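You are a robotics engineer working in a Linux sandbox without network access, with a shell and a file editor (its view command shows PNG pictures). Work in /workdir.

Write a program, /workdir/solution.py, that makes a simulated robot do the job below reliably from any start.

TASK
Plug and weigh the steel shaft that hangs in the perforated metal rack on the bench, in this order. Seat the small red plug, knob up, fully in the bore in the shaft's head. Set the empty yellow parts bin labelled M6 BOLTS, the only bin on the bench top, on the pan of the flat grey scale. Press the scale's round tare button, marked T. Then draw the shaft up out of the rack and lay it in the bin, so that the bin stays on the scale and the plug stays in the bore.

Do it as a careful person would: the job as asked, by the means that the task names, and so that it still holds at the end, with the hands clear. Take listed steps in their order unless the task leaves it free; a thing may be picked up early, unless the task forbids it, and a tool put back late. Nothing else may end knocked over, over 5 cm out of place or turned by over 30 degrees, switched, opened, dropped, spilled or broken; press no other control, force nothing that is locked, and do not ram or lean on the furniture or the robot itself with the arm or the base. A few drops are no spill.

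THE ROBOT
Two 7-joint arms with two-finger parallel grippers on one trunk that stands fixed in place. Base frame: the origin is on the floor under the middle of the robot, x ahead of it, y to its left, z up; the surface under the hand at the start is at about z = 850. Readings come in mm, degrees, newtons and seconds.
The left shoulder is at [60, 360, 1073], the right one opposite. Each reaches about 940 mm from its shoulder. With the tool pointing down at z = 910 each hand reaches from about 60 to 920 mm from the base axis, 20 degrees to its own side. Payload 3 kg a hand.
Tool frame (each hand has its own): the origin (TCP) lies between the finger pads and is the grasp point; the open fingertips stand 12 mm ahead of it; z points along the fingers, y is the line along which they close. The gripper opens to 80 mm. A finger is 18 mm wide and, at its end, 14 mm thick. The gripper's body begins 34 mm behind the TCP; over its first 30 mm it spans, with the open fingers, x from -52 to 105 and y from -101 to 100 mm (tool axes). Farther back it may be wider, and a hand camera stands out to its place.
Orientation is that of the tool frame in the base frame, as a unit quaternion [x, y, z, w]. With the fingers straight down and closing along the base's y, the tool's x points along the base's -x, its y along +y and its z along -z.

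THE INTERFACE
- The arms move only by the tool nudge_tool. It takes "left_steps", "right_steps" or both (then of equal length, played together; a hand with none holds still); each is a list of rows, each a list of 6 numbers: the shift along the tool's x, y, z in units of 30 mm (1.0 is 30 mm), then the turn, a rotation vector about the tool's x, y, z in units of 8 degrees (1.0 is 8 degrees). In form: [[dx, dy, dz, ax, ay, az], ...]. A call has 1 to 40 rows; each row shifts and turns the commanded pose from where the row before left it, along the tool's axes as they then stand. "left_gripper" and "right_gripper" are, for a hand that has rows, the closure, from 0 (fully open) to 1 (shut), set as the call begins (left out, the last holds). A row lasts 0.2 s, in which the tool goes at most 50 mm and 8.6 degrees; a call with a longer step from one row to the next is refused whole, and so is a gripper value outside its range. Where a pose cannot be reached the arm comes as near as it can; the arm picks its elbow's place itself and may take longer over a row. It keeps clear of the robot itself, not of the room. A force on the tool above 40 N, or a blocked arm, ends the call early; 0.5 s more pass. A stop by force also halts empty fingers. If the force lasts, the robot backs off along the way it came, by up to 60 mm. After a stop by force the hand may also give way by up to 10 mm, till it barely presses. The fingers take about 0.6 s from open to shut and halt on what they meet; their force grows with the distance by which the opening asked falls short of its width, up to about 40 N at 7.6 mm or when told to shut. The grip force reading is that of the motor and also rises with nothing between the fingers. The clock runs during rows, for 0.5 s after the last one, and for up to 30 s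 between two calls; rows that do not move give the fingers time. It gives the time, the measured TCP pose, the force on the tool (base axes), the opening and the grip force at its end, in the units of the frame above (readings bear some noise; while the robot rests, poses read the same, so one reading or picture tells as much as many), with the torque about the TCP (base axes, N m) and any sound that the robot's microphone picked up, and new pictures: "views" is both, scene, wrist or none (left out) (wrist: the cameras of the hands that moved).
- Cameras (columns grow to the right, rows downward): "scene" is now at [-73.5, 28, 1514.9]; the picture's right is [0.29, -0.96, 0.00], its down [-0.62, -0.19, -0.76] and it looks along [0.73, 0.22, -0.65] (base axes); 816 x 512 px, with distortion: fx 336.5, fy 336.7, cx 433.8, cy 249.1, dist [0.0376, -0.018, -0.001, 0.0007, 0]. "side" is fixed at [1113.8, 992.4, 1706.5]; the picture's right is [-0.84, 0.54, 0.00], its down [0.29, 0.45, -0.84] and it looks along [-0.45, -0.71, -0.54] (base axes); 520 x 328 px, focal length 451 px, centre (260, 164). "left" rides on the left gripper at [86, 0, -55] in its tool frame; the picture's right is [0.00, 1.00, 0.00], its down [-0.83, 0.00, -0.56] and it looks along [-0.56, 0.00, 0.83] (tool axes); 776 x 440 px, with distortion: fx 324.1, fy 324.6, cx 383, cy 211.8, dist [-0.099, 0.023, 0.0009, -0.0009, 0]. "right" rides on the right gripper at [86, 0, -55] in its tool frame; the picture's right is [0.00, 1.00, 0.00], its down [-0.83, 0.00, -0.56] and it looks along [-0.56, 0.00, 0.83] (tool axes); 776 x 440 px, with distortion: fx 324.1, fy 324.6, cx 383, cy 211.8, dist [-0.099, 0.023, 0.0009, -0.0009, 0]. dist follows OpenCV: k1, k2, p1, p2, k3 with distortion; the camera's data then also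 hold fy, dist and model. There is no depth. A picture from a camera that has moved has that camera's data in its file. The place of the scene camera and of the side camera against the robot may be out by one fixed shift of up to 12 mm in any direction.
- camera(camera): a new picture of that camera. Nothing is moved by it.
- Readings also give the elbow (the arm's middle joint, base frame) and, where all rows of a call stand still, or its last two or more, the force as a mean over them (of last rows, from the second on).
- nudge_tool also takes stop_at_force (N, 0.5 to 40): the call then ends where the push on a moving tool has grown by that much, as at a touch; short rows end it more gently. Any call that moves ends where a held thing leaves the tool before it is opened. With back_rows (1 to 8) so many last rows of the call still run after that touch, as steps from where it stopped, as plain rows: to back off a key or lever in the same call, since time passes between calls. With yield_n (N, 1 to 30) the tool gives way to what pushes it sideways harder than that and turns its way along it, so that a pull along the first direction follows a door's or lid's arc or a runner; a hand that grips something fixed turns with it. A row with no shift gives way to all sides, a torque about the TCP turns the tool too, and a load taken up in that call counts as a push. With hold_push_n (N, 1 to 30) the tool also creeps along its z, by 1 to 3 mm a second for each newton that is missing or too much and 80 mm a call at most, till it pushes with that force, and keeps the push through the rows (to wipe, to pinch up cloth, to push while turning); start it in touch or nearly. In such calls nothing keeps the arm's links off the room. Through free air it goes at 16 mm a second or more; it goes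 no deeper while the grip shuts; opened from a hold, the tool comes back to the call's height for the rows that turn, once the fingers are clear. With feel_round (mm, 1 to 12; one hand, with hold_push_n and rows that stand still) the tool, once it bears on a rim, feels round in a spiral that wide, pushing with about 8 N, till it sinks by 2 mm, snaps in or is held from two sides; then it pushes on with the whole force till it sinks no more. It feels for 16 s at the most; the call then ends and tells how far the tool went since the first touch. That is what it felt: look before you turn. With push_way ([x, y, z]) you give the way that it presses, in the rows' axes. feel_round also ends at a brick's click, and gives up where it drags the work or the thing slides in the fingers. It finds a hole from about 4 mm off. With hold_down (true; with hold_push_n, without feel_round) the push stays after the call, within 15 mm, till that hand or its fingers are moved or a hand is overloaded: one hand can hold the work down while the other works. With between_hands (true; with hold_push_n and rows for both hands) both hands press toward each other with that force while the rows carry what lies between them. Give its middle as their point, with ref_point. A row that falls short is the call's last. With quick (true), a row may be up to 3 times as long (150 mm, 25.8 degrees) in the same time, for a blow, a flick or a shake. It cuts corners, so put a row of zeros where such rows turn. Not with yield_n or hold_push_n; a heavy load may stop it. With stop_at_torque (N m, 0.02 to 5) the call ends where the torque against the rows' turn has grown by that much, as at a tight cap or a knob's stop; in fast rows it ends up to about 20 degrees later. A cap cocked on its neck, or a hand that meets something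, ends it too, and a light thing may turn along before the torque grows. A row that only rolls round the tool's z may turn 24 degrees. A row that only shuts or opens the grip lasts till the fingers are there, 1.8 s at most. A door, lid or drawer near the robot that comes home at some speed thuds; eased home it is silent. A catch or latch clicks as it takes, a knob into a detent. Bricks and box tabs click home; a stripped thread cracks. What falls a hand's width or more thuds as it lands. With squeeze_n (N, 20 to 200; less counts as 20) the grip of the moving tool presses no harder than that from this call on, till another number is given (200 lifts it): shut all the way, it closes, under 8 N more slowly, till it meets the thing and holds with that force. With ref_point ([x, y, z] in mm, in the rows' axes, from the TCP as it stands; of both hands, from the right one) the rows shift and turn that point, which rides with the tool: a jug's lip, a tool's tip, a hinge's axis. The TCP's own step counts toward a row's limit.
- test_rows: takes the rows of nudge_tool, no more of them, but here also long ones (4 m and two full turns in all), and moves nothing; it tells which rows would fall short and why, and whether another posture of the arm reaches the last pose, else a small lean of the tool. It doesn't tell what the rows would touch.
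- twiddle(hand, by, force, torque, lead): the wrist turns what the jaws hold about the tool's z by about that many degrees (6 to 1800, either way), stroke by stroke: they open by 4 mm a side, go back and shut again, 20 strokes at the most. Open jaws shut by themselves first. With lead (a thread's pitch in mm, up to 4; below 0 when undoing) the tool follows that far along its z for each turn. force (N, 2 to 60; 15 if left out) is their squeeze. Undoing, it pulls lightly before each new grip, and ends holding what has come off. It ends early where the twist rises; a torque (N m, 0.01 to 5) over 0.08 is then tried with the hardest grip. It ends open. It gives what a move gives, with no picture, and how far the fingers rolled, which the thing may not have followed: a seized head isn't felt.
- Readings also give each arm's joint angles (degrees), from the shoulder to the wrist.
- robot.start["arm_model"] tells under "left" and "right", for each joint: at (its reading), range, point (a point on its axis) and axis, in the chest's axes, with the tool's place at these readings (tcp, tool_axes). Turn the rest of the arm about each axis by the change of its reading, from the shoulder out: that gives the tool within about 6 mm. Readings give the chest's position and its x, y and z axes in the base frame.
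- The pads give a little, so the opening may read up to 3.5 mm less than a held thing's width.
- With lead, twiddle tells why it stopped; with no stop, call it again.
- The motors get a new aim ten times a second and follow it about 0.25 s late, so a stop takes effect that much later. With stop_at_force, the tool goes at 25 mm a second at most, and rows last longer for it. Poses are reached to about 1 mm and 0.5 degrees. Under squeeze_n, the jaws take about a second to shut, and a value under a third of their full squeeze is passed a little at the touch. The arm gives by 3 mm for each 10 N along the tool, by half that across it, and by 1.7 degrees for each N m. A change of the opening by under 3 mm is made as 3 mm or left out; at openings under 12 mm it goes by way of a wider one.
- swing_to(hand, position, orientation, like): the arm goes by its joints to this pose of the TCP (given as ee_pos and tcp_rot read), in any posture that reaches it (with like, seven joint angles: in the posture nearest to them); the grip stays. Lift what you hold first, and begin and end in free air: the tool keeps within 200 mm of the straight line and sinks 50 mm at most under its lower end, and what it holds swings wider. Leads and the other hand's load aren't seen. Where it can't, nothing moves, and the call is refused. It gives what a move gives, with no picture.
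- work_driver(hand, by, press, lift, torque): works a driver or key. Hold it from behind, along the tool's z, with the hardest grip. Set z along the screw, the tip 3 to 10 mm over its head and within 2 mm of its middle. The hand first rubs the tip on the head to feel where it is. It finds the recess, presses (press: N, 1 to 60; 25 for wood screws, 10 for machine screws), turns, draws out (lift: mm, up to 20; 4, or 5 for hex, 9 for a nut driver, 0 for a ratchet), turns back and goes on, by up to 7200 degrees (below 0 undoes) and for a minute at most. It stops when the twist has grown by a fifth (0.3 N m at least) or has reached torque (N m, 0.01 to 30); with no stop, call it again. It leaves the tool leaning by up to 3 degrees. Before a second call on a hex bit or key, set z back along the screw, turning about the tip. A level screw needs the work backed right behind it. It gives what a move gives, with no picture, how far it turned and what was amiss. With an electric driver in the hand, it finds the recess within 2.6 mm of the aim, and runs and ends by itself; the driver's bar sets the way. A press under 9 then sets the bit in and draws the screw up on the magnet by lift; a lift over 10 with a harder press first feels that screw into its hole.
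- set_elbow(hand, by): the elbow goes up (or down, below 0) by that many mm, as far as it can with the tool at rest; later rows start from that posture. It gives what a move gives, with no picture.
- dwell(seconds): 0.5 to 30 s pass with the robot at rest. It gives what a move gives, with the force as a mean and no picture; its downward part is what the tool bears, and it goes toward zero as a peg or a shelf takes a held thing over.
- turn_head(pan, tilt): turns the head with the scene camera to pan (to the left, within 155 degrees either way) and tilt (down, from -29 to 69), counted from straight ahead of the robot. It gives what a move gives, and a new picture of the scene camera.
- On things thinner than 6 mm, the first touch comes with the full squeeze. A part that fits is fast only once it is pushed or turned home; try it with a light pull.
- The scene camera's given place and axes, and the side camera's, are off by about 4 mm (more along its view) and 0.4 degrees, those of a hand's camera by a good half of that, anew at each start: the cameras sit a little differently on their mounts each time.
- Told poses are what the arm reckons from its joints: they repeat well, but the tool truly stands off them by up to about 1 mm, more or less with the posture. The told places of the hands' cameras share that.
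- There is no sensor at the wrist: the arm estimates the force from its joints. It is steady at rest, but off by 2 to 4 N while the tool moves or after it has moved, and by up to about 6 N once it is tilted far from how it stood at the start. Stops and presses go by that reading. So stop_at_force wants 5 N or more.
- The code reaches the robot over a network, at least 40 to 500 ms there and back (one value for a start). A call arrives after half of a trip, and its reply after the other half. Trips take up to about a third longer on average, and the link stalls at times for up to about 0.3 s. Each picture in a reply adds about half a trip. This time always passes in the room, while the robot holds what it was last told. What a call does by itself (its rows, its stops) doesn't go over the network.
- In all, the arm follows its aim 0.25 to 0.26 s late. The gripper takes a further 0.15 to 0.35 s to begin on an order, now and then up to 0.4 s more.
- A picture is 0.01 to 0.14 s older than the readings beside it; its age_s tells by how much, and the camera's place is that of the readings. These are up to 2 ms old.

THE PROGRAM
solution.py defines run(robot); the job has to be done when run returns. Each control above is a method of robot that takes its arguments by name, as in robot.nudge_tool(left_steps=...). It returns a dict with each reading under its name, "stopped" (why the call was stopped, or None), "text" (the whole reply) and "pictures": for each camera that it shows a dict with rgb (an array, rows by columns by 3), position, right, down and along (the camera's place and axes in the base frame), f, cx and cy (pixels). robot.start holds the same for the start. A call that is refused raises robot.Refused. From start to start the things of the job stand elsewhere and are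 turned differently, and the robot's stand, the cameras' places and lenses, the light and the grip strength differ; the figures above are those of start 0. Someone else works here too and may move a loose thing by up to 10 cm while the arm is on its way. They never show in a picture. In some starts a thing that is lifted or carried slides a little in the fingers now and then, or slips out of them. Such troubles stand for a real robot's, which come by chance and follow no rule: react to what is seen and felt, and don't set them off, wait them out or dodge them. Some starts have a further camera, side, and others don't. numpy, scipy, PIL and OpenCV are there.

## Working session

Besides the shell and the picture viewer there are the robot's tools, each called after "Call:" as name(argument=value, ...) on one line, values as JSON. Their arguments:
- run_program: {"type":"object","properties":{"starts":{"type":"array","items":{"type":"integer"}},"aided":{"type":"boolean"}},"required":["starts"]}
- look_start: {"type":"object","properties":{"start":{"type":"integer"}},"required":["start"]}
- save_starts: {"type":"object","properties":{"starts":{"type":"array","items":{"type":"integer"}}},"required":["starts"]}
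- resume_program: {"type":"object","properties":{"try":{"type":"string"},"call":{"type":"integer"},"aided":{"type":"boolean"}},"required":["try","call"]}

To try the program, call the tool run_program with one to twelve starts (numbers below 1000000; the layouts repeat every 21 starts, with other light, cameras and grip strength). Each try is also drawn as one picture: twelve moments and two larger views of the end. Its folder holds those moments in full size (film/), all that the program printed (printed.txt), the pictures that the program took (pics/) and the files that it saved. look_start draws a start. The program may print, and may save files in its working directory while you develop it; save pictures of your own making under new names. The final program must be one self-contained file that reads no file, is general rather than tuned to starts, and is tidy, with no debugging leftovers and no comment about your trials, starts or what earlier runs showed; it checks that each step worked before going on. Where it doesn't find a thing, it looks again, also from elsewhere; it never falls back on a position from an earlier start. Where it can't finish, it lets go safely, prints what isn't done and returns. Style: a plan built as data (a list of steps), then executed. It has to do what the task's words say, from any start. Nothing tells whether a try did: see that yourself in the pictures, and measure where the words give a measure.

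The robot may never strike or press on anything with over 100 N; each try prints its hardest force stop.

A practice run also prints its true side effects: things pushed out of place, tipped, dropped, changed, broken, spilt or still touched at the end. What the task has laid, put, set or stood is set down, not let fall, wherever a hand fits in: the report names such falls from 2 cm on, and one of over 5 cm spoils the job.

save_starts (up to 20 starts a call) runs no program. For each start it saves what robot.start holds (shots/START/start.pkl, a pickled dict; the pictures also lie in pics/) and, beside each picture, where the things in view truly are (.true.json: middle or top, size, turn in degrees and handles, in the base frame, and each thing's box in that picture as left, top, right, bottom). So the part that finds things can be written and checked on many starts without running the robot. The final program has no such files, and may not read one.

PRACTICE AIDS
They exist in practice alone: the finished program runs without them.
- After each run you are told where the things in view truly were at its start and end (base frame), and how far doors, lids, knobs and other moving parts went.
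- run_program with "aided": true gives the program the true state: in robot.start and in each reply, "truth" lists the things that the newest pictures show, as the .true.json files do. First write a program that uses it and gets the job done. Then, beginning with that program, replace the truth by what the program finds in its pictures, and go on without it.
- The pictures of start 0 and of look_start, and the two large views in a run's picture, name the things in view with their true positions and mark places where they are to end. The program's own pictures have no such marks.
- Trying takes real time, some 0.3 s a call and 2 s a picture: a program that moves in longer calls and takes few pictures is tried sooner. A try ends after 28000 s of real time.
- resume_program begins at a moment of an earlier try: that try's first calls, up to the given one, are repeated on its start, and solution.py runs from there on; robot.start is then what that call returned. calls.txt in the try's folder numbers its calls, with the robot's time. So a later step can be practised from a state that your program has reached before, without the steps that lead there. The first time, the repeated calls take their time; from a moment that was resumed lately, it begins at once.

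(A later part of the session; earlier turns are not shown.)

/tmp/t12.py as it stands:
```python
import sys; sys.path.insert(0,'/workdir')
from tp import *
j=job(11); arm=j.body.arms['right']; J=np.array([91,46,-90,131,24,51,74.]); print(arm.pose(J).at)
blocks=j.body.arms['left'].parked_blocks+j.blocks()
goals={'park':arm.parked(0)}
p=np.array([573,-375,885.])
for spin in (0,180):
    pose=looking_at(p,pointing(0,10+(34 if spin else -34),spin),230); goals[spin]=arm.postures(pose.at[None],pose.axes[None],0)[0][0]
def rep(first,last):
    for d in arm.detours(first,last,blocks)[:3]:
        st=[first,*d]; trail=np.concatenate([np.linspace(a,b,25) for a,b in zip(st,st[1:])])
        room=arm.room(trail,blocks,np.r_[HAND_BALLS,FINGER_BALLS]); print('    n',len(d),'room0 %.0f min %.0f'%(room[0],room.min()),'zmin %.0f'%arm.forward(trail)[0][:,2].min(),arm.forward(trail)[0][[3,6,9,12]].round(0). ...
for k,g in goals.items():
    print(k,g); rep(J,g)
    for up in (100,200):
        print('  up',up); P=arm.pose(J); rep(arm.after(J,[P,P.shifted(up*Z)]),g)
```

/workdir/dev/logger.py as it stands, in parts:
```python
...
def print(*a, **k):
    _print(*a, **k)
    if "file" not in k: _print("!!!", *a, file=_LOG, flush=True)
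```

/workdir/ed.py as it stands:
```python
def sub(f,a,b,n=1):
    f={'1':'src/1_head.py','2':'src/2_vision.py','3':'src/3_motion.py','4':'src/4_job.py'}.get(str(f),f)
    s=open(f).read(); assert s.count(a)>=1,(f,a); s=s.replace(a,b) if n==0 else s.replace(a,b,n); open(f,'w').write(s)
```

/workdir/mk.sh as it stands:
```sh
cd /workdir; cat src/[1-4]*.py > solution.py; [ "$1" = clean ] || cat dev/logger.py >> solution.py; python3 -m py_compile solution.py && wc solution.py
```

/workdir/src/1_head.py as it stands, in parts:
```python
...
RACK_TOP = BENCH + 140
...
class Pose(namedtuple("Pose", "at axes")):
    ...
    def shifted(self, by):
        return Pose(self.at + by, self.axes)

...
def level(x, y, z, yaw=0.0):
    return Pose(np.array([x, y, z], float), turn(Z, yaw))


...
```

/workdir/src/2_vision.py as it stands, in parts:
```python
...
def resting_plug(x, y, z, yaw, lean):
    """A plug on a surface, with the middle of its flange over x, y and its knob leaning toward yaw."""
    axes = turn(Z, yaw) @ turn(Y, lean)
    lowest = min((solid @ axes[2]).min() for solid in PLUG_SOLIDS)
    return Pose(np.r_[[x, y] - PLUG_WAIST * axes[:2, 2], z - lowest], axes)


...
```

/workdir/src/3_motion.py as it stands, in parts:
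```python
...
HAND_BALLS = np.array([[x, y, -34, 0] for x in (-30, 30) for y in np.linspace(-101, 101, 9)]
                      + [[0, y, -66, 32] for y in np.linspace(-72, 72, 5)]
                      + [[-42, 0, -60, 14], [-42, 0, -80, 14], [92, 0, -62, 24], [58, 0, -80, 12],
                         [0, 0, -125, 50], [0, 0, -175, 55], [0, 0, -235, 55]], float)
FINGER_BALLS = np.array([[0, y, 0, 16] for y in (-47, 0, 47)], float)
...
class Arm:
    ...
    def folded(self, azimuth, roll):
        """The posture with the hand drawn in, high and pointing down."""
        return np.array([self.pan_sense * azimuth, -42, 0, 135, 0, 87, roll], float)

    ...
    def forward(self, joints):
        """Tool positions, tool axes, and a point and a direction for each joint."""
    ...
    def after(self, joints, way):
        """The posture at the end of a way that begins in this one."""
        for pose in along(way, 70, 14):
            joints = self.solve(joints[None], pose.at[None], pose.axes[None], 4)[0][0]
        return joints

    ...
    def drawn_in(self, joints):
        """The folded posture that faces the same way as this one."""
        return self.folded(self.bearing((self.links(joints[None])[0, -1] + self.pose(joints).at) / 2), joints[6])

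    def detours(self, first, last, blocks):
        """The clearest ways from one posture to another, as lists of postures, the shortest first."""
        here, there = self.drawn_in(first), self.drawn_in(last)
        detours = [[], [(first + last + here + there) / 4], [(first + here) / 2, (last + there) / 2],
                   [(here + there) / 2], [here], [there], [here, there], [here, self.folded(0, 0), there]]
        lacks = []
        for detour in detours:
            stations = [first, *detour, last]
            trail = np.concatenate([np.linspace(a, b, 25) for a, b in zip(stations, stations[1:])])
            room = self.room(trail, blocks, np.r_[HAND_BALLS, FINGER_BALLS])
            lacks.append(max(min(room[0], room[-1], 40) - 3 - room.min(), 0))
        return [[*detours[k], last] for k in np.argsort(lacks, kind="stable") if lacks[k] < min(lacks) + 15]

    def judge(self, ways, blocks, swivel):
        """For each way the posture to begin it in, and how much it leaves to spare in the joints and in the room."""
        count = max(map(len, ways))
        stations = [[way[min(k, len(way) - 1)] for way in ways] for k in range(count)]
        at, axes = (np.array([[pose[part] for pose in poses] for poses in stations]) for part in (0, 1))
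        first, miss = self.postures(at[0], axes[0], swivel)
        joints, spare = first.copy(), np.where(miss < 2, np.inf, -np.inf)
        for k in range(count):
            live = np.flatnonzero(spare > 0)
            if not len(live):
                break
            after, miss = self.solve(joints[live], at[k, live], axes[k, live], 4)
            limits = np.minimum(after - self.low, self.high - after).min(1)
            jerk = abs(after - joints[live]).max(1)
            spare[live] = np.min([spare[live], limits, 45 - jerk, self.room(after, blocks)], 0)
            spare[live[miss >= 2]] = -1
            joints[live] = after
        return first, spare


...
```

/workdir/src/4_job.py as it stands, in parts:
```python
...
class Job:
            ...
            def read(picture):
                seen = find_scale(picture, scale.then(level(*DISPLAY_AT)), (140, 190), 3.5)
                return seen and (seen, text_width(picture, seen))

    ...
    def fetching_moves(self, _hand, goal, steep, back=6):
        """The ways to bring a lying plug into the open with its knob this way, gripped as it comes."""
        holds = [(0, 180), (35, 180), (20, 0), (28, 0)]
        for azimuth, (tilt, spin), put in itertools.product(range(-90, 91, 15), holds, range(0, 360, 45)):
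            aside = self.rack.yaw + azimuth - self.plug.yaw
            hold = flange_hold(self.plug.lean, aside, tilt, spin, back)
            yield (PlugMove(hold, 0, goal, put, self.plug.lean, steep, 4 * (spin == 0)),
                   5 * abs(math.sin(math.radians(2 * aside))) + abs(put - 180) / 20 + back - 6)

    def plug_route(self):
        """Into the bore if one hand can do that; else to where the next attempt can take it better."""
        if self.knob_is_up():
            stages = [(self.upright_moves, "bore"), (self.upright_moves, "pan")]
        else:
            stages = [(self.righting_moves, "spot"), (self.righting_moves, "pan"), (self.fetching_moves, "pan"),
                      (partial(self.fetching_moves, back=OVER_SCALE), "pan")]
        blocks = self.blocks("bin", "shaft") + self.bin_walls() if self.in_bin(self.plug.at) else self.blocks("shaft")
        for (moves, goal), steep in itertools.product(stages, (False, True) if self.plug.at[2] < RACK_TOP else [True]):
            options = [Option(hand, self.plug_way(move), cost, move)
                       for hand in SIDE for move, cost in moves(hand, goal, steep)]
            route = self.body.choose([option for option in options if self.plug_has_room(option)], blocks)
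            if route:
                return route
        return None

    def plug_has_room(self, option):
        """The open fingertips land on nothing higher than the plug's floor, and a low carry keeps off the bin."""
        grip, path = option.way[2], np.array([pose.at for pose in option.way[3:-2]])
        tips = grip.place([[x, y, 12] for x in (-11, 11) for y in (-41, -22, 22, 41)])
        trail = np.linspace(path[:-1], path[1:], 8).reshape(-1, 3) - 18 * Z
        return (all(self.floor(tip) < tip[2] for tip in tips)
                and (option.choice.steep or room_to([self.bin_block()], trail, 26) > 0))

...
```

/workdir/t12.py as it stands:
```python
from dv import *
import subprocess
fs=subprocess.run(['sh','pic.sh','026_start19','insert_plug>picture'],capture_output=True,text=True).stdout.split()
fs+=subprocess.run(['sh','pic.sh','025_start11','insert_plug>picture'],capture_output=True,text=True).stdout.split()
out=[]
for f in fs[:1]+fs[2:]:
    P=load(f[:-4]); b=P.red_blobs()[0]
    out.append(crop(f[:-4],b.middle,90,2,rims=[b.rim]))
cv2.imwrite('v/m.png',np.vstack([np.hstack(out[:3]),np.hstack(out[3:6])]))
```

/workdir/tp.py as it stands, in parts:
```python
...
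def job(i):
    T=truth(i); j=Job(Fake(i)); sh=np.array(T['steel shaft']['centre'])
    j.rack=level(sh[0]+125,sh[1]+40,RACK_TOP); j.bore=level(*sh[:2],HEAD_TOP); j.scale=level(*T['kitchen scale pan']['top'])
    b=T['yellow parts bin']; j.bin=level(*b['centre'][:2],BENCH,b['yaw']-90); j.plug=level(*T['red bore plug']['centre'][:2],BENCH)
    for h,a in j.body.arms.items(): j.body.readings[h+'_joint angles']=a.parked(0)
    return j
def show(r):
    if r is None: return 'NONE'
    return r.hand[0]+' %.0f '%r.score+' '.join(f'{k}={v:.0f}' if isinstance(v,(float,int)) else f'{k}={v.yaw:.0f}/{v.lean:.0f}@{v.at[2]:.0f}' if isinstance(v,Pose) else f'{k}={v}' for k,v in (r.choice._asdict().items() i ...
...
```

```bash
cd /workdir && cat > /tmp/e.py <<'EOF'
from ed import sub
a=open('src/3_motion.py').read(); i=a.index('    def detours'); k=a.index('    def judge')
a=a[:i]+'''    def detours(self, first, last, blocks):
        """The clearest ways from one posture to another, as lists of postures, the shortest first."""
        here, there, pose = self.drawn_in(first), self.drawn_in(last), self.pose(first)
        detours = [[], [(first + last + here + there) / 4], [(first + here) / 2, (last + there) / 2],
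                   [(here + there) / 2], [here], [there], [here, there], [here, self.folded(0, 0), there]]
        raised = self.after(first, [pose, pose.shifted(150 * Z)])
        detours += [[raised, *detour] for detour in detours]
        lacks = []
        for detour in detours:
            stations = [first, *detour, last]
            trail = np.concatenate([np.linspace(a, b, 25) for a, b in zip(stations, stations[1:])])
            room, at = self.room(trail, blocks, np.r_[HAND_BALLS, FINGER_BALLS]), self.forward(trail)[0]
            from_ends = [room[end] + 0.2 * np.linalg.norm(at - at[end], axis=1) for end in (0, -1)]
            lacks.append(max((np.minimum(np.minimum(*from_ends), 40) - room).max() - 3, 0))
        return [[*detours[k], last] for k in np.argsort(lacks, kind="stable") if lacks[k] < min(lacks) + 15]

'''+a[k:]
open('src/3_motion.py','w').write(a)
sub(4,"(20, 0), (28, 0)]","(20, 0), (26, 0)]")
sub(4,'''        for (moves, goal), steep in itertools.product(stages, (False, True) if self.plug.at[2] < RACK_TOP else [True]):
''','''        carries = (False, True) if self.plug.at[2] < RACK_TOP else [True]
        for least, (moves, goal), steep in itertools.product((4, 0), stages, carries):
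''')
sub(4,"if self.plug_has_room(option)], blocks)","if self.plug_has_room(option)], blocks, least)")
EOF
PYTHONPATH=. python3 /tmp/e.py && sh mk.sh && python3 /tmp/t12.py | grep -v "^  up" | cut -c1-50 | awk 'NR<=2 || NR%10==2 || NR%10==3' ; cat > /tmp/t13.py <<'EOF'
import sys; sys.path.insert(0,'/workdir')
from tp import *
for i,at,yaw,lean in [(4,(831,48),91.5,76),(4,(829,48),-90,76),(4,(829,0),90,126.5),(1,None,0,0),(0,(729,30),90,76),(6,(729,10),90,76)]:
    j=job(i)
    if at is None: j.plug=level(j.bore.at[0]-75,j.bore.at[1]-83,850)
    else: j.plug=resting_plug(*at,850,yaw,lean)
    t=time.time(); print(i,show(j.plug_route()),'%.1fs'%(time.time()-t))
EOF
python3 /tmp/t13.py; grep -h "choose.*goal=pan" runs/043_start*/log.txt | cut -c1-150 | sort | uniq | head -40
```

```text
 1647  9953 82740 solution.py
[ 573.2 -376.5  989.1]
park [  0. -45.   0.  80.   0.  87.   0.]
    n 2 room0 23 min 23 zmin 989 [[576.0, -375.0, 
0 [ -1.4  13.9  -0.  104.3  -0.6  85.8  -1.2]
    n 3 room0 23 min 23 zmin 953 [[576.0, -375.0, 
180 [   6.9  -16.9   -8.3  168.4    3.5  -15.7 -18
    n 3 room0 23 min 23 zmin 969 [[576.0, -375.0, 
4 l -2 hold=-96/104@19 pick=0 goal=pan put=135 lean=76 steep=0 slant=4 7.5s
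4 l 0 hold=90/103@19 pick=0 goal=pan put=180 lean=76 steep=0 slant=4 7.1s
4 r -12 hold=90/58@8 pick=0 goal=pan put=180 lean=126 steep=0 slant=4 5.5s
1 r -12 hold=0/147@36 pick=13 goal=pan put=-60 lean=0 steep=0 slant=4 3.4s
0 r 1 hold=-90/103@19 pick=0 goal=pan put=180 lean=76 steep=0 slant=4 7.3s
6 r -11 hold=-90/103@22 pick=0 goal=pan put=180 lean=76 steep=0 slant=4 8.1s
      choose(392) -> ('left', 6, 'hold=0/156@[ 0.   0.  35.6] pick=-14 goal=pan put=-27 lean=0 steep=0 slant=4') (0.9s)
      choose(392) -> ('right', 21, 'hold=-180/150@[ 0.   0.  35.9] pick=-26 goal=pan put=26 lean=0 steep=0 slant=0') (1.1s)
      choose(392) -> ('right', 21, 'hold=-180/150@[ 0.   0.  35.9] pick=-27 goal=pan put=26 lean=0 steep=0 slant=0') (1.0s)
      choose(576) -> ('left', 0, 'hold=29/95@[-18.   -6.   19.8] pick=0 goal=pan put=270 lean=76 steep=0 slant=4') (1.6s)
      choose(736) -> ('left', 5, 'hold=144/91@[-5.   3.3 18.1] pick=0 goal=pan put=135 lean=76 steep=0 slant=0') (1.3s)
      choose(736) -> ('left', 5, 'hold=144/91@[-5.   3.3 18.1] pick=0 goal=pan put=135 lean=76 steep=0 slant=0') (1.4s)
      choose(832) -> ('right', -1, 'hold=-32/38@[-3.1 -2.1 13.3] pick=0 goal=pan put=225 lean=126 steep=0 slant=4') (1.4s)
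      choose(832) -> ('right', -2, 'hold=-7/27@[-2.6 -0.6 12.6] pick=0 goal=pan put=90 lean=126 steep=0 slant=4') (1.4s)
      choose(832) -> ('right', 18, 'hold=-98/104@[-5.5  2.1 19.4] pick=0 goal=pan put=135 lean=76 steep=0 slant=4') (2.1s)
      choose(832) -> ('right', 8, 'hold=-76/101@[-5.2  2.8 19.1] pick=0 goal=pan put=180 lean=76 steep=0 slant=4') (1.7s)
```

```bash
cd /workdir && ls && cat mk.sh && wc -l src/*.py && sh mk.sh && wc -l solution.py && ls runs | tail -5
```

```text
__pycache__
bst.py
cam.py
dev
diag.py
dv.py
ed.py
exp1.py
exp_base.py
ist.py
kin.py
last.sh
lay.py
lg.sh
mc.py
mc2.py
mk.sh
mont.py
pic.sh
pics
red.py
runs
shots
slips.py
sm.sh
solution.py
src
src_bak1
src_bak2
src_bak3
src_bak4
start0
summ.py
t1.py
t10.py
t11.py
t12.py
t13.py
t2.py
t3.py
t4.py
t5.py
t6.py
t7.py
t8.py
t9.py
tk.py
tp.py
tp2.py
tv.py
v
why.py
cd /workdir; cat src/[1-4]*.py > solution.py; [ "$1" = clean ] || cat dev/logger.py >> solution.py; python3 -m py_compile solution.py && wc solution.py
  166 src/1_head.py
  351 src/2_vision.py
  307 src/3_motion.py
  750 src/4_job.py
 1574 total
 1647  9953 82740 solution.py
1647 solution.py
043_start3
043_start30
043_start32
043_start33
043_start38
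```

```bash
cd /workdir && cat src/1_head.py src/2_vision.py
```

```text
"""Plug a steel shaft, tare a bin on the scale and lay the shaft in that bin.

All lengths are in mm and all angles in degrees, in the robot's base frame.
"""
import itertools
import math
from collections import namedtuple
from contextlib import suppress
from functools import partial

import cv2
import numpy as np
from scipy import ndimage
from scipy.optimize import least_squares
from scipy.spatial.transform import Rotation

# ---------------------------------------------------------------- dimensions

BENCH = 850.0                   # height of the bench top
STRIP = 275.0                   # depth of the free bench in front of the rack

RACK_TOP = BENCH + 140
RACK_HALF = np.array([180.0, 260.0])
RACK_HOLES = np.array([[83.3 * (i - 1.5), 80.0 * (j - 2.5), 0.0]
                       for i in range(4) for j in range(6)])
HOLE_RADIUS = 22.0

HEAD_TOP = RACK_TOP + 48        # top of the hanging shaft
HEAD_RADIUS = 22.0
BORE_RADIUS = 14.0
SHAFT_LENGTH = 180.0
TIP_RADIUS = 8.5

# Sections of the plug from its foot up: (from, to, radius).
STEM, FLANGE, KNOB = (0, 16.5, 13), (16.5, 19.5, 17), (19.5, 34, 6.2)
PLUG_WAIST = 18.0               # the middle of the flange
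ON_STEM, ON_KNOB = 76.0, 126.5  # how far a plug leans when it lies on its side
IN_MOUTH = 35.0                 # how far it leans when it has caught in the bore's mouth
CAUGHT_AT = 9.5                 # where its axis then crosses the bore's

BIN_LONG, BIN_WIDE, BIN_HIGH = 243.0, 150.0, 87.0
LIP_HIGH, LIP_LONG, WALL = 57.0, 52.0, 3.0

PAN_TOP = BENCH + 18
SCALE_HALF = np.array([110.0, 85.0])
DISPLAY_HALF = np.array([12.0, 30.0])
# In the scale's frame: origin in the middle of the pan, x away from the display.
SCALE_MIDDLE = np.array([-18.0, 0.0, 0.0])
DISPLAY_AT = np.array([-104.0, 0.0, 0.0])
BUTTON_AT = np.array([-104.0, -55.0, 3.0])
BIN_AT = np.array([10.0, 0.0, 0.0])             # leaves the hand room at the button

CAMERA_AT = np.array([86.0, 0.0, -55.0])        # in the tool frame
CAMERA_ALONG = np.array([-0.56, 0.0, 0.83])
HEIGHT_DOUBT = 18.0                             # of a height told by a thing's size in one picture
OPENING = 80.0
SIDE = {"left": 1, "right": -1}

# ------------------------------------------------------------------ geometry

X, Y, Z = np.eye(3)


class Pose(namedtuple("Pose", "at axes")):
    """A position and a rotation matrix."""

    def place(self, local):
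        return self.at + np.asarray(local, float) @ self.axes.T

    def local(self, points):
        return (np.asarray(points, float) - self.at) @ self.axes

    def shifted(self, by):
        return Pose(self.at + by, self.axes)

    def then(self, inner):
        """The pose of something that stands at `inner` in this frame."""
        return Pose(self.place(inner.at), self.axes @ inner.axes)

    def inverse(self):
        return Pose(-self.at @ self.axes, self.axes.T)

    @property
    def yaw(self):
        return wrap(heading(self.axes[:, 1]) - 90)

    @property
    def lean(self):
        return math.degrees(math.acos(np.clip(self.axes[2, 2], -1, 1)))


def turn(axis, angle):
    return cv2.Rodrigues(np.asarray(axis, float) * math.radians(angle))[0]


def turn_between(first, second):
    """Rotation vector, in degrees and in the first frame, that leads to the second."""
    return Rotation.from_matrix(first.T @ second).as_rotvec(degrees=True)


def heading(vector):
    return math.degrees(math.atan2(vector[1], vector[0]))


def wrap(angle):
    return (angle + 180) % 360 - 180


def length(vector):
    return float(np.linalg.norm(vector))


def apart(first, second):
    """How far two poses are from each other, with each degree counted as a millimetre."""
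    return length(first.at - second.at) + length(turn_between(first.axes, second.axes))


def close_to(pose, goal, limits):
    """Whether a level pose is off from a goal by less than the limits: along the goal's x, its y, and in yaw."""
    return (abs(np.r_[goal.local(pose.at)[:2], wrap(pose.yaw - goal.yaw)]) < limits).all()


def level(x, y, z, yaw=0.0):
    return Pose(np.array([x, y, z], float), turn(Z, yaw))


def pointing(azimuth, tilt, spin=0):
    """Tool axes with the fingers leaning from straight down toward an azimuth.

    With spin 0 the camera is on the low side of the hand, with 180 on top."""
    return turn(Z, azimuth) @ turn(Y, 180 - tilt) @ turn(Z, spin)


def looking_at(point, axes, distance):
    """The tool pose at which the hand's camera has a point in the middle of its view."""
    return Pose(point - axes @ (CAMERA_AT + CAMERA_ALONG * distance), axes)


def between(first, second, step, swing):
    """Evenly spaced poses after the first one, up to the second."""
    spin = turn_between(first.axes, second.axes)
    count = max(1, math.ceil(length(second.at - first.at) / step), math.ceil(length(spin) / swing))
    return [Pose(first.at + (second.at - first.at) * k / count, first.axes @ turn(spin, k / count))
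            for k in range(1, count + 1)]


def along(way, step, swing):
    """The poses of a way, with others put in so that no step is too long."""
    return way[:1] + [pose for first, second in zip(way, way[1:])
                      for pose in between(first, second, step, swing)]


def round_solid(low, high, radius):
    angles = np.linspace(0, 2 * math.pi, 32, endpoint=False)
    ring = np.c_[np.cos(angles), np.sin(angles), np.zeros(32)]
    return np.r_[ring * radius + Z * low, ring * radius + Z * high]


PLUG_SOLIDS = [round_solid(*section) for section in (FLANGE, KNOB, STEM)]
SHUT_FINGERS = [np.array(list(itertools.product((-9, 9), (5.5 * side, 20 * side), (-10, 12)))) for side in (-1, 1)]
# The bin's frame: origin in the middle of its underside, x toward the low lip.
BIN_SOLID = np.array([[x, side * BIN_WIDE / 2, z] for side in (-1, 1) for x, z in (
    (-BIN_LONG / 2, 0), (-BIN_LONG / 2, BIN_HIGH), (BIN_LONG / 2 - LIP_LONG, BIN_HIGH),
    (BIN_LONG / 2, LIP_HIGH), (BIN_LONG / 2, 0))])


# -------------------------------------------------------------------- vision

Blob = namedtuple("Blob", "middle area rim")
Fit = namedtuple("Fit", "pose share")


class Picture:
    """A white-balanced picture with the camera that took it."""

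    def __init__(self, data):
        rgb = np.asarray(data["rgb"], np.float32)
        sample = rgb[::4, ::4].reshape(-1, 3) + 1
        bright = sample.max(1)
        grey = sample[(sample.min(1) > 0.7 * bright) & (bright > 50) & (bright < 240)]
        cast = np.median(grey / grey[:, 1:2], axis=0) if len(grey) > 200 else np.ones(3)
        self.rgb = (rgb / cast).astype(np.float32)
        self.size = np.array(rgb.shape[1::-1])
        u, _, vt = np.linalg.svd(np.array([data["right"], data["down"], data["along"]], float).T)
        self.pose = Pose(np.array(data["position"], float), u @ vt)
        self.f = data["f"]
        self.lens = np.array([[self.f, 0, data["cx"]], [0, data.get("fy", self.f), data["cy"]], [0, 0, 1]])
        self.dist = np.array(data.get("dist", np.zeros(5)), float)
        self.field = length(self.flat([[0, 0]])) * 1.15

    def flat(self, pixels):
        """Pixels as points on the undistorted image plane at unit distance."""
        pixels = np.asarray(pixels, float).reshape(-1, 1, 2)
        return cv2.undistortPointsIter(pixels, self.lens, self.dist, None, None, (3, 30, 1e-9))[:, 0]

    def project(self, points):
        local = self.pose.local(points)
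        return local[..., :2] / np.maximum(local[..., 2:], 1.0)

    def pixels(self, points):
        x, y = np.moveaxis(self.project(points), -1, 0)
        k1, k2, p1, p2, k3 = self.dist
        square = x * x + y * y
        stretch = 1 + square * (k1 + square * (k2 + square * k3))
        bent = np.stack([x * stretch + 2 * p1 * x * y + p2 * (square + 2 * x * x),
                         y * stretch + 2 * p2 * x * y + p1 * (square + 2 * y * y)], -1)
        return np.where(square[..., None] < self.field ** 2, bent * np.diag(self.lens)[:2] + self.lens[:2, 2], -99)

    def shows(self, points):
        pixels = self.pixels(points)
        return ((pixels > 3) & (pixels < self.size - 4)).all(-1)

    def on_level(self, pixels, z):
        """Where the rays through these pixels meet a level plane."""
        flat = self.flat(pixels)
        rays = np.c_[flat, np.ones(len(flat))] @ self.pose.axes.T
        return self.pose.at + rays * ((z - self.pose.at[2]) / np.minimum(rays[:, 2:], -1e-3))

    def grain(self, point):
        """The width of a pixel at a point."""
        return max(self.pose.local(point)[2], 1.0) / self.f

    def from_above(self, frame, half, cell):
        """The plane of a frame as a map: its colours, and the point of each cell."""
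        x, y = np.meshgrid(*(np.arange(-round(h / cell), round(h / cell) + 1) * cell for h in half), indexing="ij")
        points = frame.place(np.stack([x, y, 0 * x], -1))
        blur = 0.5 * cell / self.grain(frame.at)
        source = cv2.GaussianBlur(self.rgb, (0, 0), blur) if blur > 0.6 else self.rgb
        columns, rows = cv2.split(self.pixels(points).astype(np.float32))
        return cv2.remap(source, columns, rows, cv2.INTER_LINEAR, borderMode=cv2.BORDER_REPLICATE), points

    def blobs(self, mask, least):
        """The patches of a mask, largest first, each with its rim away from the picture's border."""
        found = []
        fine = cv2.resize(mask.astype(np.uint8), None, fx=2, fy=2, interpolation=cv2.INTER_NEAREST)
        for contour in cv2.findContours(fine, cv2.RETR_EXTERNAL, cv2.CHAIN_APPROX_NONE)[0]:
            moments = cv2.moments(contour)
            if moments["m00"] >= 4 * least:
                rim = contour[::max(1, len(contour) // 240), 0] / 2 - 0.25
                middle = np.array([moments["m10"], moments["m01"]]) / moments["m00"] / 2 - 0.25
                found.append(Blob(middle, moments["m00"] / 4, rim[((rim > 1) & (rim < self.size - 2)).all(1)]))
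        return sorted((blob for blob in found if len(blob.rim) > 7), key=lambda blob: -blob.area)

    def red_blobs(self):
        r, g, b = cv2.split(cv2.GaussianBlur(self.rgb, (0, 0), 0.6))
        excess = (r - g - 6) * (g - b < 0.17 * r)       # holds up in glare
        ratio = excess / (r + g + 1)                    # holds up in shade
        count, patches = cv2.connectedComponents(np.uint8(ratio > 0.12))
        usual_excess, usual_ratio = (np.asarray(ndimage.median(measure, patches, range(count)))[patches]
                                     for measure in (excess, ratio))
        return self.blobs((usual_ratio > 0.2) & ((excess > 0.55 * usual_excess) | (ratio > 0.55 * usual_ratio)), 15)

    def yellow_blobs(self):
        r, g, b = cv2.split(cv2.GaussianBlur(self.rgb, (0, 0), 0.6))
        mask = (g - b > 0.3 * (g + b) + 6) & (g > 0.55 * r) & (g < 1.05 * r)
        return self.blobs(cv2.morphologyEx(mask.astype(np.uint8), cv2.MORPH_OPEN, np.ones((3, 3))), 400)

    def outside(self, flat, solids):
        """How many pixels each image point lies outside the outline of some convex solids."""
        distances = []
        for solid in solids:
            corners = self.project(solid)
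            hull = corners[cv2.convexHull(corners.astype(np.float32), returnPoints=False)[:, 0]]
            edges = np.roll(hull, -1, 0) - hull
            normals = edges[:, ::-1] * [1, -1] / (np.linalg.norm(edges, axis=1, keepdims=True) + 1e-12)
            distances.append((flat @ normals.T - (hull * normals).sum(1)).max(1))
        return np.min(distances, 0) * self.f

    def fit(self, rim, solids, posed, guess, doubt):
        """Move solids till their outline follows a rim, of which a part may be an occluder's edge.

        `posed` makes a pose of the unknowns, which start at `guess` and may be off by `doubt`."""
        flat, doubt = self.flat(rim), np.asarray(doubt, float)

        def errors(change):
            pose = posed(*(guess + change * doubt))
            return self.outside(flat, [pose.place(solid) for solid in solids])

        def costs(change, slack):
            off = errors(change)
            soft = np.where(off > 0, 2 * slack, slack)
            return np.r_[np.sign(off) * soft * np.sqrt(np.log1p((off / soft) ** 2)), 2 * change]

        change = np.zeros(len(doubt))
        for slack in (10.0, 3.0, 1.0):
            change = least_squares(costs, change, args=(slack,), method="lm", max_nfev=120, xtol=1e-3, ftol=1e-3).x
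        return Fit(posed(*(guess + change * doubt)), float(np.mean(np.exp(-(errors(change) / 2) ** 2))))


def best_pose(fits, least):
    best = max(fits, key=lambda fit: fit.share, default=None)
    return best.pose if best and best.share > least else None


def offsets(reach, cell):
    """The place of each cell of a square map against its middle one."""
    count = round(reach / cell)
    return np.stack(np.mgrid[-count:count + 1, -count:count + 1], -1) * cell


def contrast(channel, inside, outside, noise):
    """For each cell of a map, how far a patch there stands out from its surround, against the scatter in both."""
    means, scatter = [], noise ** 2
    for patch in (inside, outside):
        weights = np.float32(patch / patch.sum())
        mean, square = (cv2.filter2D(np.float32(channel ** power), -1, weights) for power in (1, 2))
        means.append(mean)
        scatter = scatter + np.maximum(square - mean ** 2, 0)
    return np.maximum(means[0] - means[1], 0) / np.sqrt(scatter)


def ring_edges(image, radius):
    """For each cell of a map, how well the edges around it follow a circle (radius in cells)."""
    shade = np.log(image.mean(2) + 20)
    slope = cv2.Sobel(shade, cv2.CV_32F, 1, 0) + 1j * cv2.Sobel(shade, cv2.CV_32F, 0, 1)
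    edges = slope ** 2 / (abs(slope) ** 2 + 0.06)
    y, x = np.mgrid[-math.ceil(radius) - 2:math.ceil(radius) + 3, -math.ceil(radius) - 2:math.ceil(radius) + 3]
    weight = np.exp(-(np.hypot(x, y) - radius) ** 2 / 1.5)
    ring = weight * np.exp(2j * np.arctan2(y, x)) / weight.sum()
    return (cv2.filter2D(np.float32(edges.real), -1, np.float32(ring.real))
            + cv2.filter2D(np.float32(edges.imag), -1, np.float32(ring.imag)))


def darker_than_round(image, inner, outer):
    """For each cell of a map, how much darker a disc is there than the ring round it, on every side."""
    shade = np.log(image.mean(2) + 20)
    y, x = np.mgrid[-math.ceil(outer):math.ceil(outer) + 1, -math.ceil(outer):math.ceil(outer) + 1]
    radius = np.hypot(x, y)
    ring = (radius > (inner + outer) / 2) & (radius <= outer)
    patches = [radius <= inner] + [ring & (side > radius / 2) for side in (x, -x, y, -y)]
    disc, *sides = (cv2.filter2D(shade, -1, np.float32(patch / patch.sum())) for patch in patches)
    return np.min(sides, 0) - disc


def find_rack(picture):
    """The rack's top plate, by its lattice of round holes; x leads away from the robot."""
    cell = 3.0
    image, points = picture.from_above(level(800, 0, RACK_TOP), (600, 900), cell)
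    rings = cv2.GaussianBlur(ring_edges(image, HOLE_RADIUS / cell) * picture.shows(points), (0, 0), 0.8)
    rings = np.float32(np.minimum(rings, 0.3))
    fits = []
    for yaw in range(-45, 46):
        holes = np.round((RACK_HOLES @ turn(Z, yaw).T)[:, :2] / cell).astype(int)
        score = sum(np.roll(rings, -hole, (0, 1)) for hole in holes) / len(holes)
        fits.append(Fit(level(*points.reshape(-1, 3)[score.argmax()], yaw), score.max()))
    rack = best_pose(fits, 0.2)
    return rack if rack and picture.shows(rack.place(RACK_HOLES * [1.7, 1.4, 0])).all() else None


def likely_heads(picture, rack):
    """The places above the rack's holes, those first that look most like a bore in a bright head."""
    cell = 2.0
    image, points = picture.from_above(rack.shifted(Z * (HEAD_TOP - RACK_TOP)), RACK_HALF, cell)
    rings = ring_edges(image, BORE_RADIUS / cell) + ring_edges(image, HEAD_RADIUS / cell)
    score = darker_than_round(image, 10 / cell, HEAD_RADIUS / cell) * np.maximum(rings, 0.02)
    places = rack.place(RACK_HOLES + Z * (HEAD_TOP - RACK_TOP))
    return sorted(places, key=lambda place: -score[np.linalg.norm(points - place, axis=-1) < 10].max())


def find_bore(picture, near, within):
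    """The middle of the dark bore in the shaft's bright head, from a close view."""
    image, points = picture.from_above(level(*near[:2], HEAD_TOP - 1), (within + 25, within + 25), 1.0)
    shade, radius = image.mean(2), np.linalg.norm(offsets(20, 1.0), axis=-1)
    score = contrast(-np.log(shade + 20), abs(radius - 11) < 1.5, abs(radius - 17) < 2, 0.15)
    score *= picture.shows(points) & (np.linalg.norm(points - near, axis=-1) < within)
    cell = np.array(np.unravel_index(score.argmax(), score.shape))
    rays, radii = round_solid(0, 0, 1)[:32, :2], np.arange(10, 18, 0.1)
    profiles = ndimage.map_coordinates(shade, np.moveaxis(cell + rays[:, None] * radii[:, None], -1, 0))
    rim = rays * radii[np.gradient(profiles, axis=1).argmax(1), None]
    circle = least_squares(lambda c: np.linalg.norm(rim - c[:2], axis=1) - c[2], [0, 0, BORE_RADIUS],
                           loss="cauchy", f_scale=0.4)
    if score.max() < 1.8 or abs(circle.x[2] - BORE_RADIUS) > 1.5 or np.median(abs(circle.fun)) > 0.65:
        return None
    return level(*(points[tuple(cell)][:2] + circle.x[:2]), HEAD_TOP)


def find_scale(picture, area, half, least):
    """The scale, by its pale green display and the dark button beside it, in a part of the bench."""
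    cell = float(np.clip(0.7 * picture.grain(area.at), 1.0, 2.0))
    image, points = picture.from_above(level(*area.at[:2], PAN_TOP + 1, area.yaw), half, cell)
    r, g, b = cv2.split(cv2.GaussianBlur(image, (0, 0), 1 / cell))
    greenness = (g - np.maximum(r, b)) / (g + 10)
    grid = offsets(45, cell)
    radius = np.linalg.norm(grid, axis=-1)
    dark = contrast(-np.log(g + 20), abs(radius - 6.5) < 2, abs(radius - 14) < 2.5, 0.05) * picture.shows(points)
    best, display, button = least, None, None
    for yaw in range(-60, 61, 4):
        depth = (DISPLAY_HALF - abs(grid @ turn(Z, yaw)[:2, :2])).min(-1)
        panel = contrast(greenness, depth > 1, abs(depth + 4.5) < 2.5, 0.01)
        offset = turn(Z, yaw) @ (BUTTON_AT - DISPLAY_AT)
        score = panel * np.roll(dark, -np.round(offset[:2] / cell).astype(int), (0, 1))
        if score.max() > best:
            best, spot = score.max(), points.reshape(-1, 3)[score.argmax()]
            display, button = (points.reshape(-1, 3)[(sign * (np.linalg.norm(points - near, axis=-1) < 7)).argmax()]
                               for sign, near in ((panel, spot), (dark, spot + area.axes @ offset)))
    if display is None:
        return None
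    axes = turn(Z, heading(display - button) - 90)
    return Pose(np.r_[(button - axes @ BUTTON_AT)[:2], PAN_TOP], axes)


def text_width(picture, scale):
    """How wide the writing on the scale's display is; None if the display is out of sight."""
    image, points = picture.from_above(Pose(scale.place(DISPLAY_AT), scale.axes), DISPLAY_HALF - 3, 0.5)
    shade = cv2.GaussianBlur(image.mean(2), (0, 0), 1.0)
    inked = np.flatnonzero((shade < 0.68 * np.percentile(shade, 70)).sum(0) > 3)
    return (inked[-1] - inked[0]) * 0.5 if len(inked) and picture.shows(points).all() else None


def convex_part(rim):
    """A rim without the bays that things in front cut into it."""
    hull = cv2.convexHull(np.float32(rim))
    return rim[[cv2.pointPolygonTest(hull, point.tolist(), True) < 2.5 for point in rim]]


def find_bin(picture, floor, known=None):
    """The bin standing anywhere in the picture; `floor` gives the height of what lies under a point.

    Where both ends could be the lip, it is taken to point the way it was known to."""
    fits = []
    for blob in picture.yellow_blobs()[:3]:
        middle, rim = picture.on_level(blob.middle, BENCH + BIN_HIGH / 2)[0], convex_part(blob.rim)
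        if 0.5 < blob.area * picture.grain(middle) ** 2 / (BIN_LONG * BIN_WIDE) < 2.5:
            fits += [picture.fit(rim, [BIN_SOLID], level, [*middle[:2], floor(middle), yaw], [60, 60, 4, 60])
                     for yaw in range(0, 360, 45)]
    if known:
        fits = [Fit(pose, share + 0.03 * pose.axes[:, 0] @ known.axes[:, 0]) for pose, share in fits]
    pose = best_pose(fits, 0.65)
    return pose and level(*pose.at[:2], floor(pose.at), pose.yaw)


def refit_bin(picture, known):
    """The bin near where it was, from a view that may show only a part of it."""
    pose = best_pose([picture.fit(convex_part(blob.rim), [BIN_SOLID], level, [*known.at, known.yaw], [10, 10, 4, 5])
                      for blob in picture.yellow_blobs()[:1]], 0.4)
    return pose and level(*pose.at[:2], known.at[2], pose.yaw)


def resting_plug(x, y, z, yaw, lean):
    """A plug on a surface, with the middle of its flange over x, y and its knob leaning toward yaw."""
    axes = turn(Z, yaw) @ turn(Y, lean)
    lowest = min((solid @ axes[2]).min() for solid in PLUG_SOLIDS)
    return Pose(np.r_[[x, y] - PLUG_WAIST * axes[:2, 2], z - lowest], axes)


def caught_plug(x, y, z, yaw, lean):
    """A plug with an edge of its stem in a bore whose mouth is at x, y, z, and its knob leaning toward yaw."""
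    axes = turn(turn(Z, yaw) @ Y, lean)
    return Pose(np.array([x, y, z + 6]) - CAUGHT_AT * axes[:, 2], axes)


def red_blobs_near(picture, point, within, areas=(300, 1700)):
    """The red patches of about the plug's size that are seen in line with a point, nearest first."""
    grain = picture.grain(point)
    found = [(length(picture.flat(blob.middle)[0] - picture.project(point)) * picture.f * grain, blob)
             for blob in picture.red_blobs() if areas[0] < blob.area * grain ** 2 < areas[1]]
    return [blob for distance, blob in sorted(found, key=lambda pair: pair[0]) if distance < within]


def find_loose_plug(picture, known, within, floor):
    """The plug, standing or lying, from a close view; `floor` gives the height of what lies under a point.

    Seen end on it could point either way, and is taken to point the way it was known to."""
    for blob in red_blobs_near(picture, known.at + 17 * Z, within):
        z = floor(picture.on_level(blob.middle, known.at[2] + 17)[0])
        x, y, _ = picture.on_level(blob.middle, z + 17)[0]
        standing = picture.fit(blob.rim, PLUG_SOLIDS, level, [x, y, z, 0], [10, 10, 2, 1])
        lying = (picture.fit(blob.rim, PLUG_SOLIDS, partial(resting_plug, lean=lean), [x, y, z, yaw], [10, 10, 2, 60])
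                 for lean in (ON_STEM, ON_KNOB) for yaw in range(0, 360, 60))
        pose = standing.pose if standing.share > 0.85 else best_pose(
            [Fit(pose, share + 0.06 * pose.axes[:, 2] @ known.axes[:, 2]) for pose, share in (standing, *lying)], 0.58)
        rested = pose and resting_plug(*pose.place(PLUG_WAIST * Z)[:2], z, pose.yaw, pose.lean)
        if rested and abs(rested.at[2] - pose.at[2]) < 25:
            return rested
    return None


def find_plug_on_shaft(picture, bore):
    """The plug at the bore: seated with its stem out of sight or, if they fit clearly better, on the rim or askew."""
    seat, fits = bore - STEM[1] * Z, []
    for blob in red_blobs_near(picture, bore, 25):
        pose, share = picture.fit(blob.rim, PLUG_SOLIDS[:2], level, [*seat, 0], [5, 5, 2, 1])
        if abs(pose.at[2] - seat[2]) < HEIGHT_DOUBT and length((pose.at - seat)[:2]) < 8:
            fits.append(Fit(level(*pose.at[:2], seat[2]), share + 0.04))
        pose, share = picture.fit(blob.rim, PLUG_SOLIDS, level, [*bore, 0], [5, 5, 2, 1])
        if abs(pose.at[2] - bore[2]) < HEIGHT_DOUBT:
            fits.append(Fit(level(*pose.at[:2], bore[2]), share))
        for yaw in range(0, 360, 90):
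            pose, share = picture.fit(blob.rim, PLUG_SOLIDS, caught_plug, [*bore, yaw, IN_MOUTH], [1.5, 1.5, 2, 60, 4])
            mouth = pose.place(CAUGHT_AT * Z)[:2]
            if abs(pose.lean - IN_MOUTH) < 15 and length(mouth - bore[:2]) < 6:
                fits.append(Fit(caught_plug(*mouth, bore[2], heading(pose.axes[:, 2]), pose.lean), share))
    return best_pose(fits, 0.64)


def shows_laid_plug(picture, bin_pose):
    """Whether, seen from above, just the knob and the edge of the flange show near the bin's lip."""
    for blob in picture.red_blobs():
        point = picture.on_level(blob.middle, bin_pose.at[2] + WALL + HEAD_RADIUS)[0]
        x, y, _ = bin_pose.local(point)
        if 70 < x < BIN_LONG / 2 and abs(y) < BIN_WIDE / 2 and 60 < blob.area * picture.grain(point) ** 2 < 450:
            return True
    return False


def find_held_plug(picture, tool, hold):
    """The plug between the fingers, where `hold` is the tool's pose in its frame as it was gripped."""
    def posed(x, y, z, pitch):
        return tool.then(Pose(np.zeros(3), turn(Y, pitch))).then(hold.inverse()).shifted([x, y, z])

    fingers = [tool.place(finger) for finger in SHUT_FINGERS]
    rims = [blob.rim[picture.outside(picture.flat(blob.rim), fingers) > 6]
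            for blob in red_blobs_near(picture, posed(0, 0, 0, 0).place(Z * PLUG_WAIST), 25)]
    return best_pose([picture.fit(rim, PLUG_SOLIDS, posed, np.zeros(4), [4, 4, 0.5, 1.5])
                      for rim in rims if len(rim) > 20], 0.4)
```

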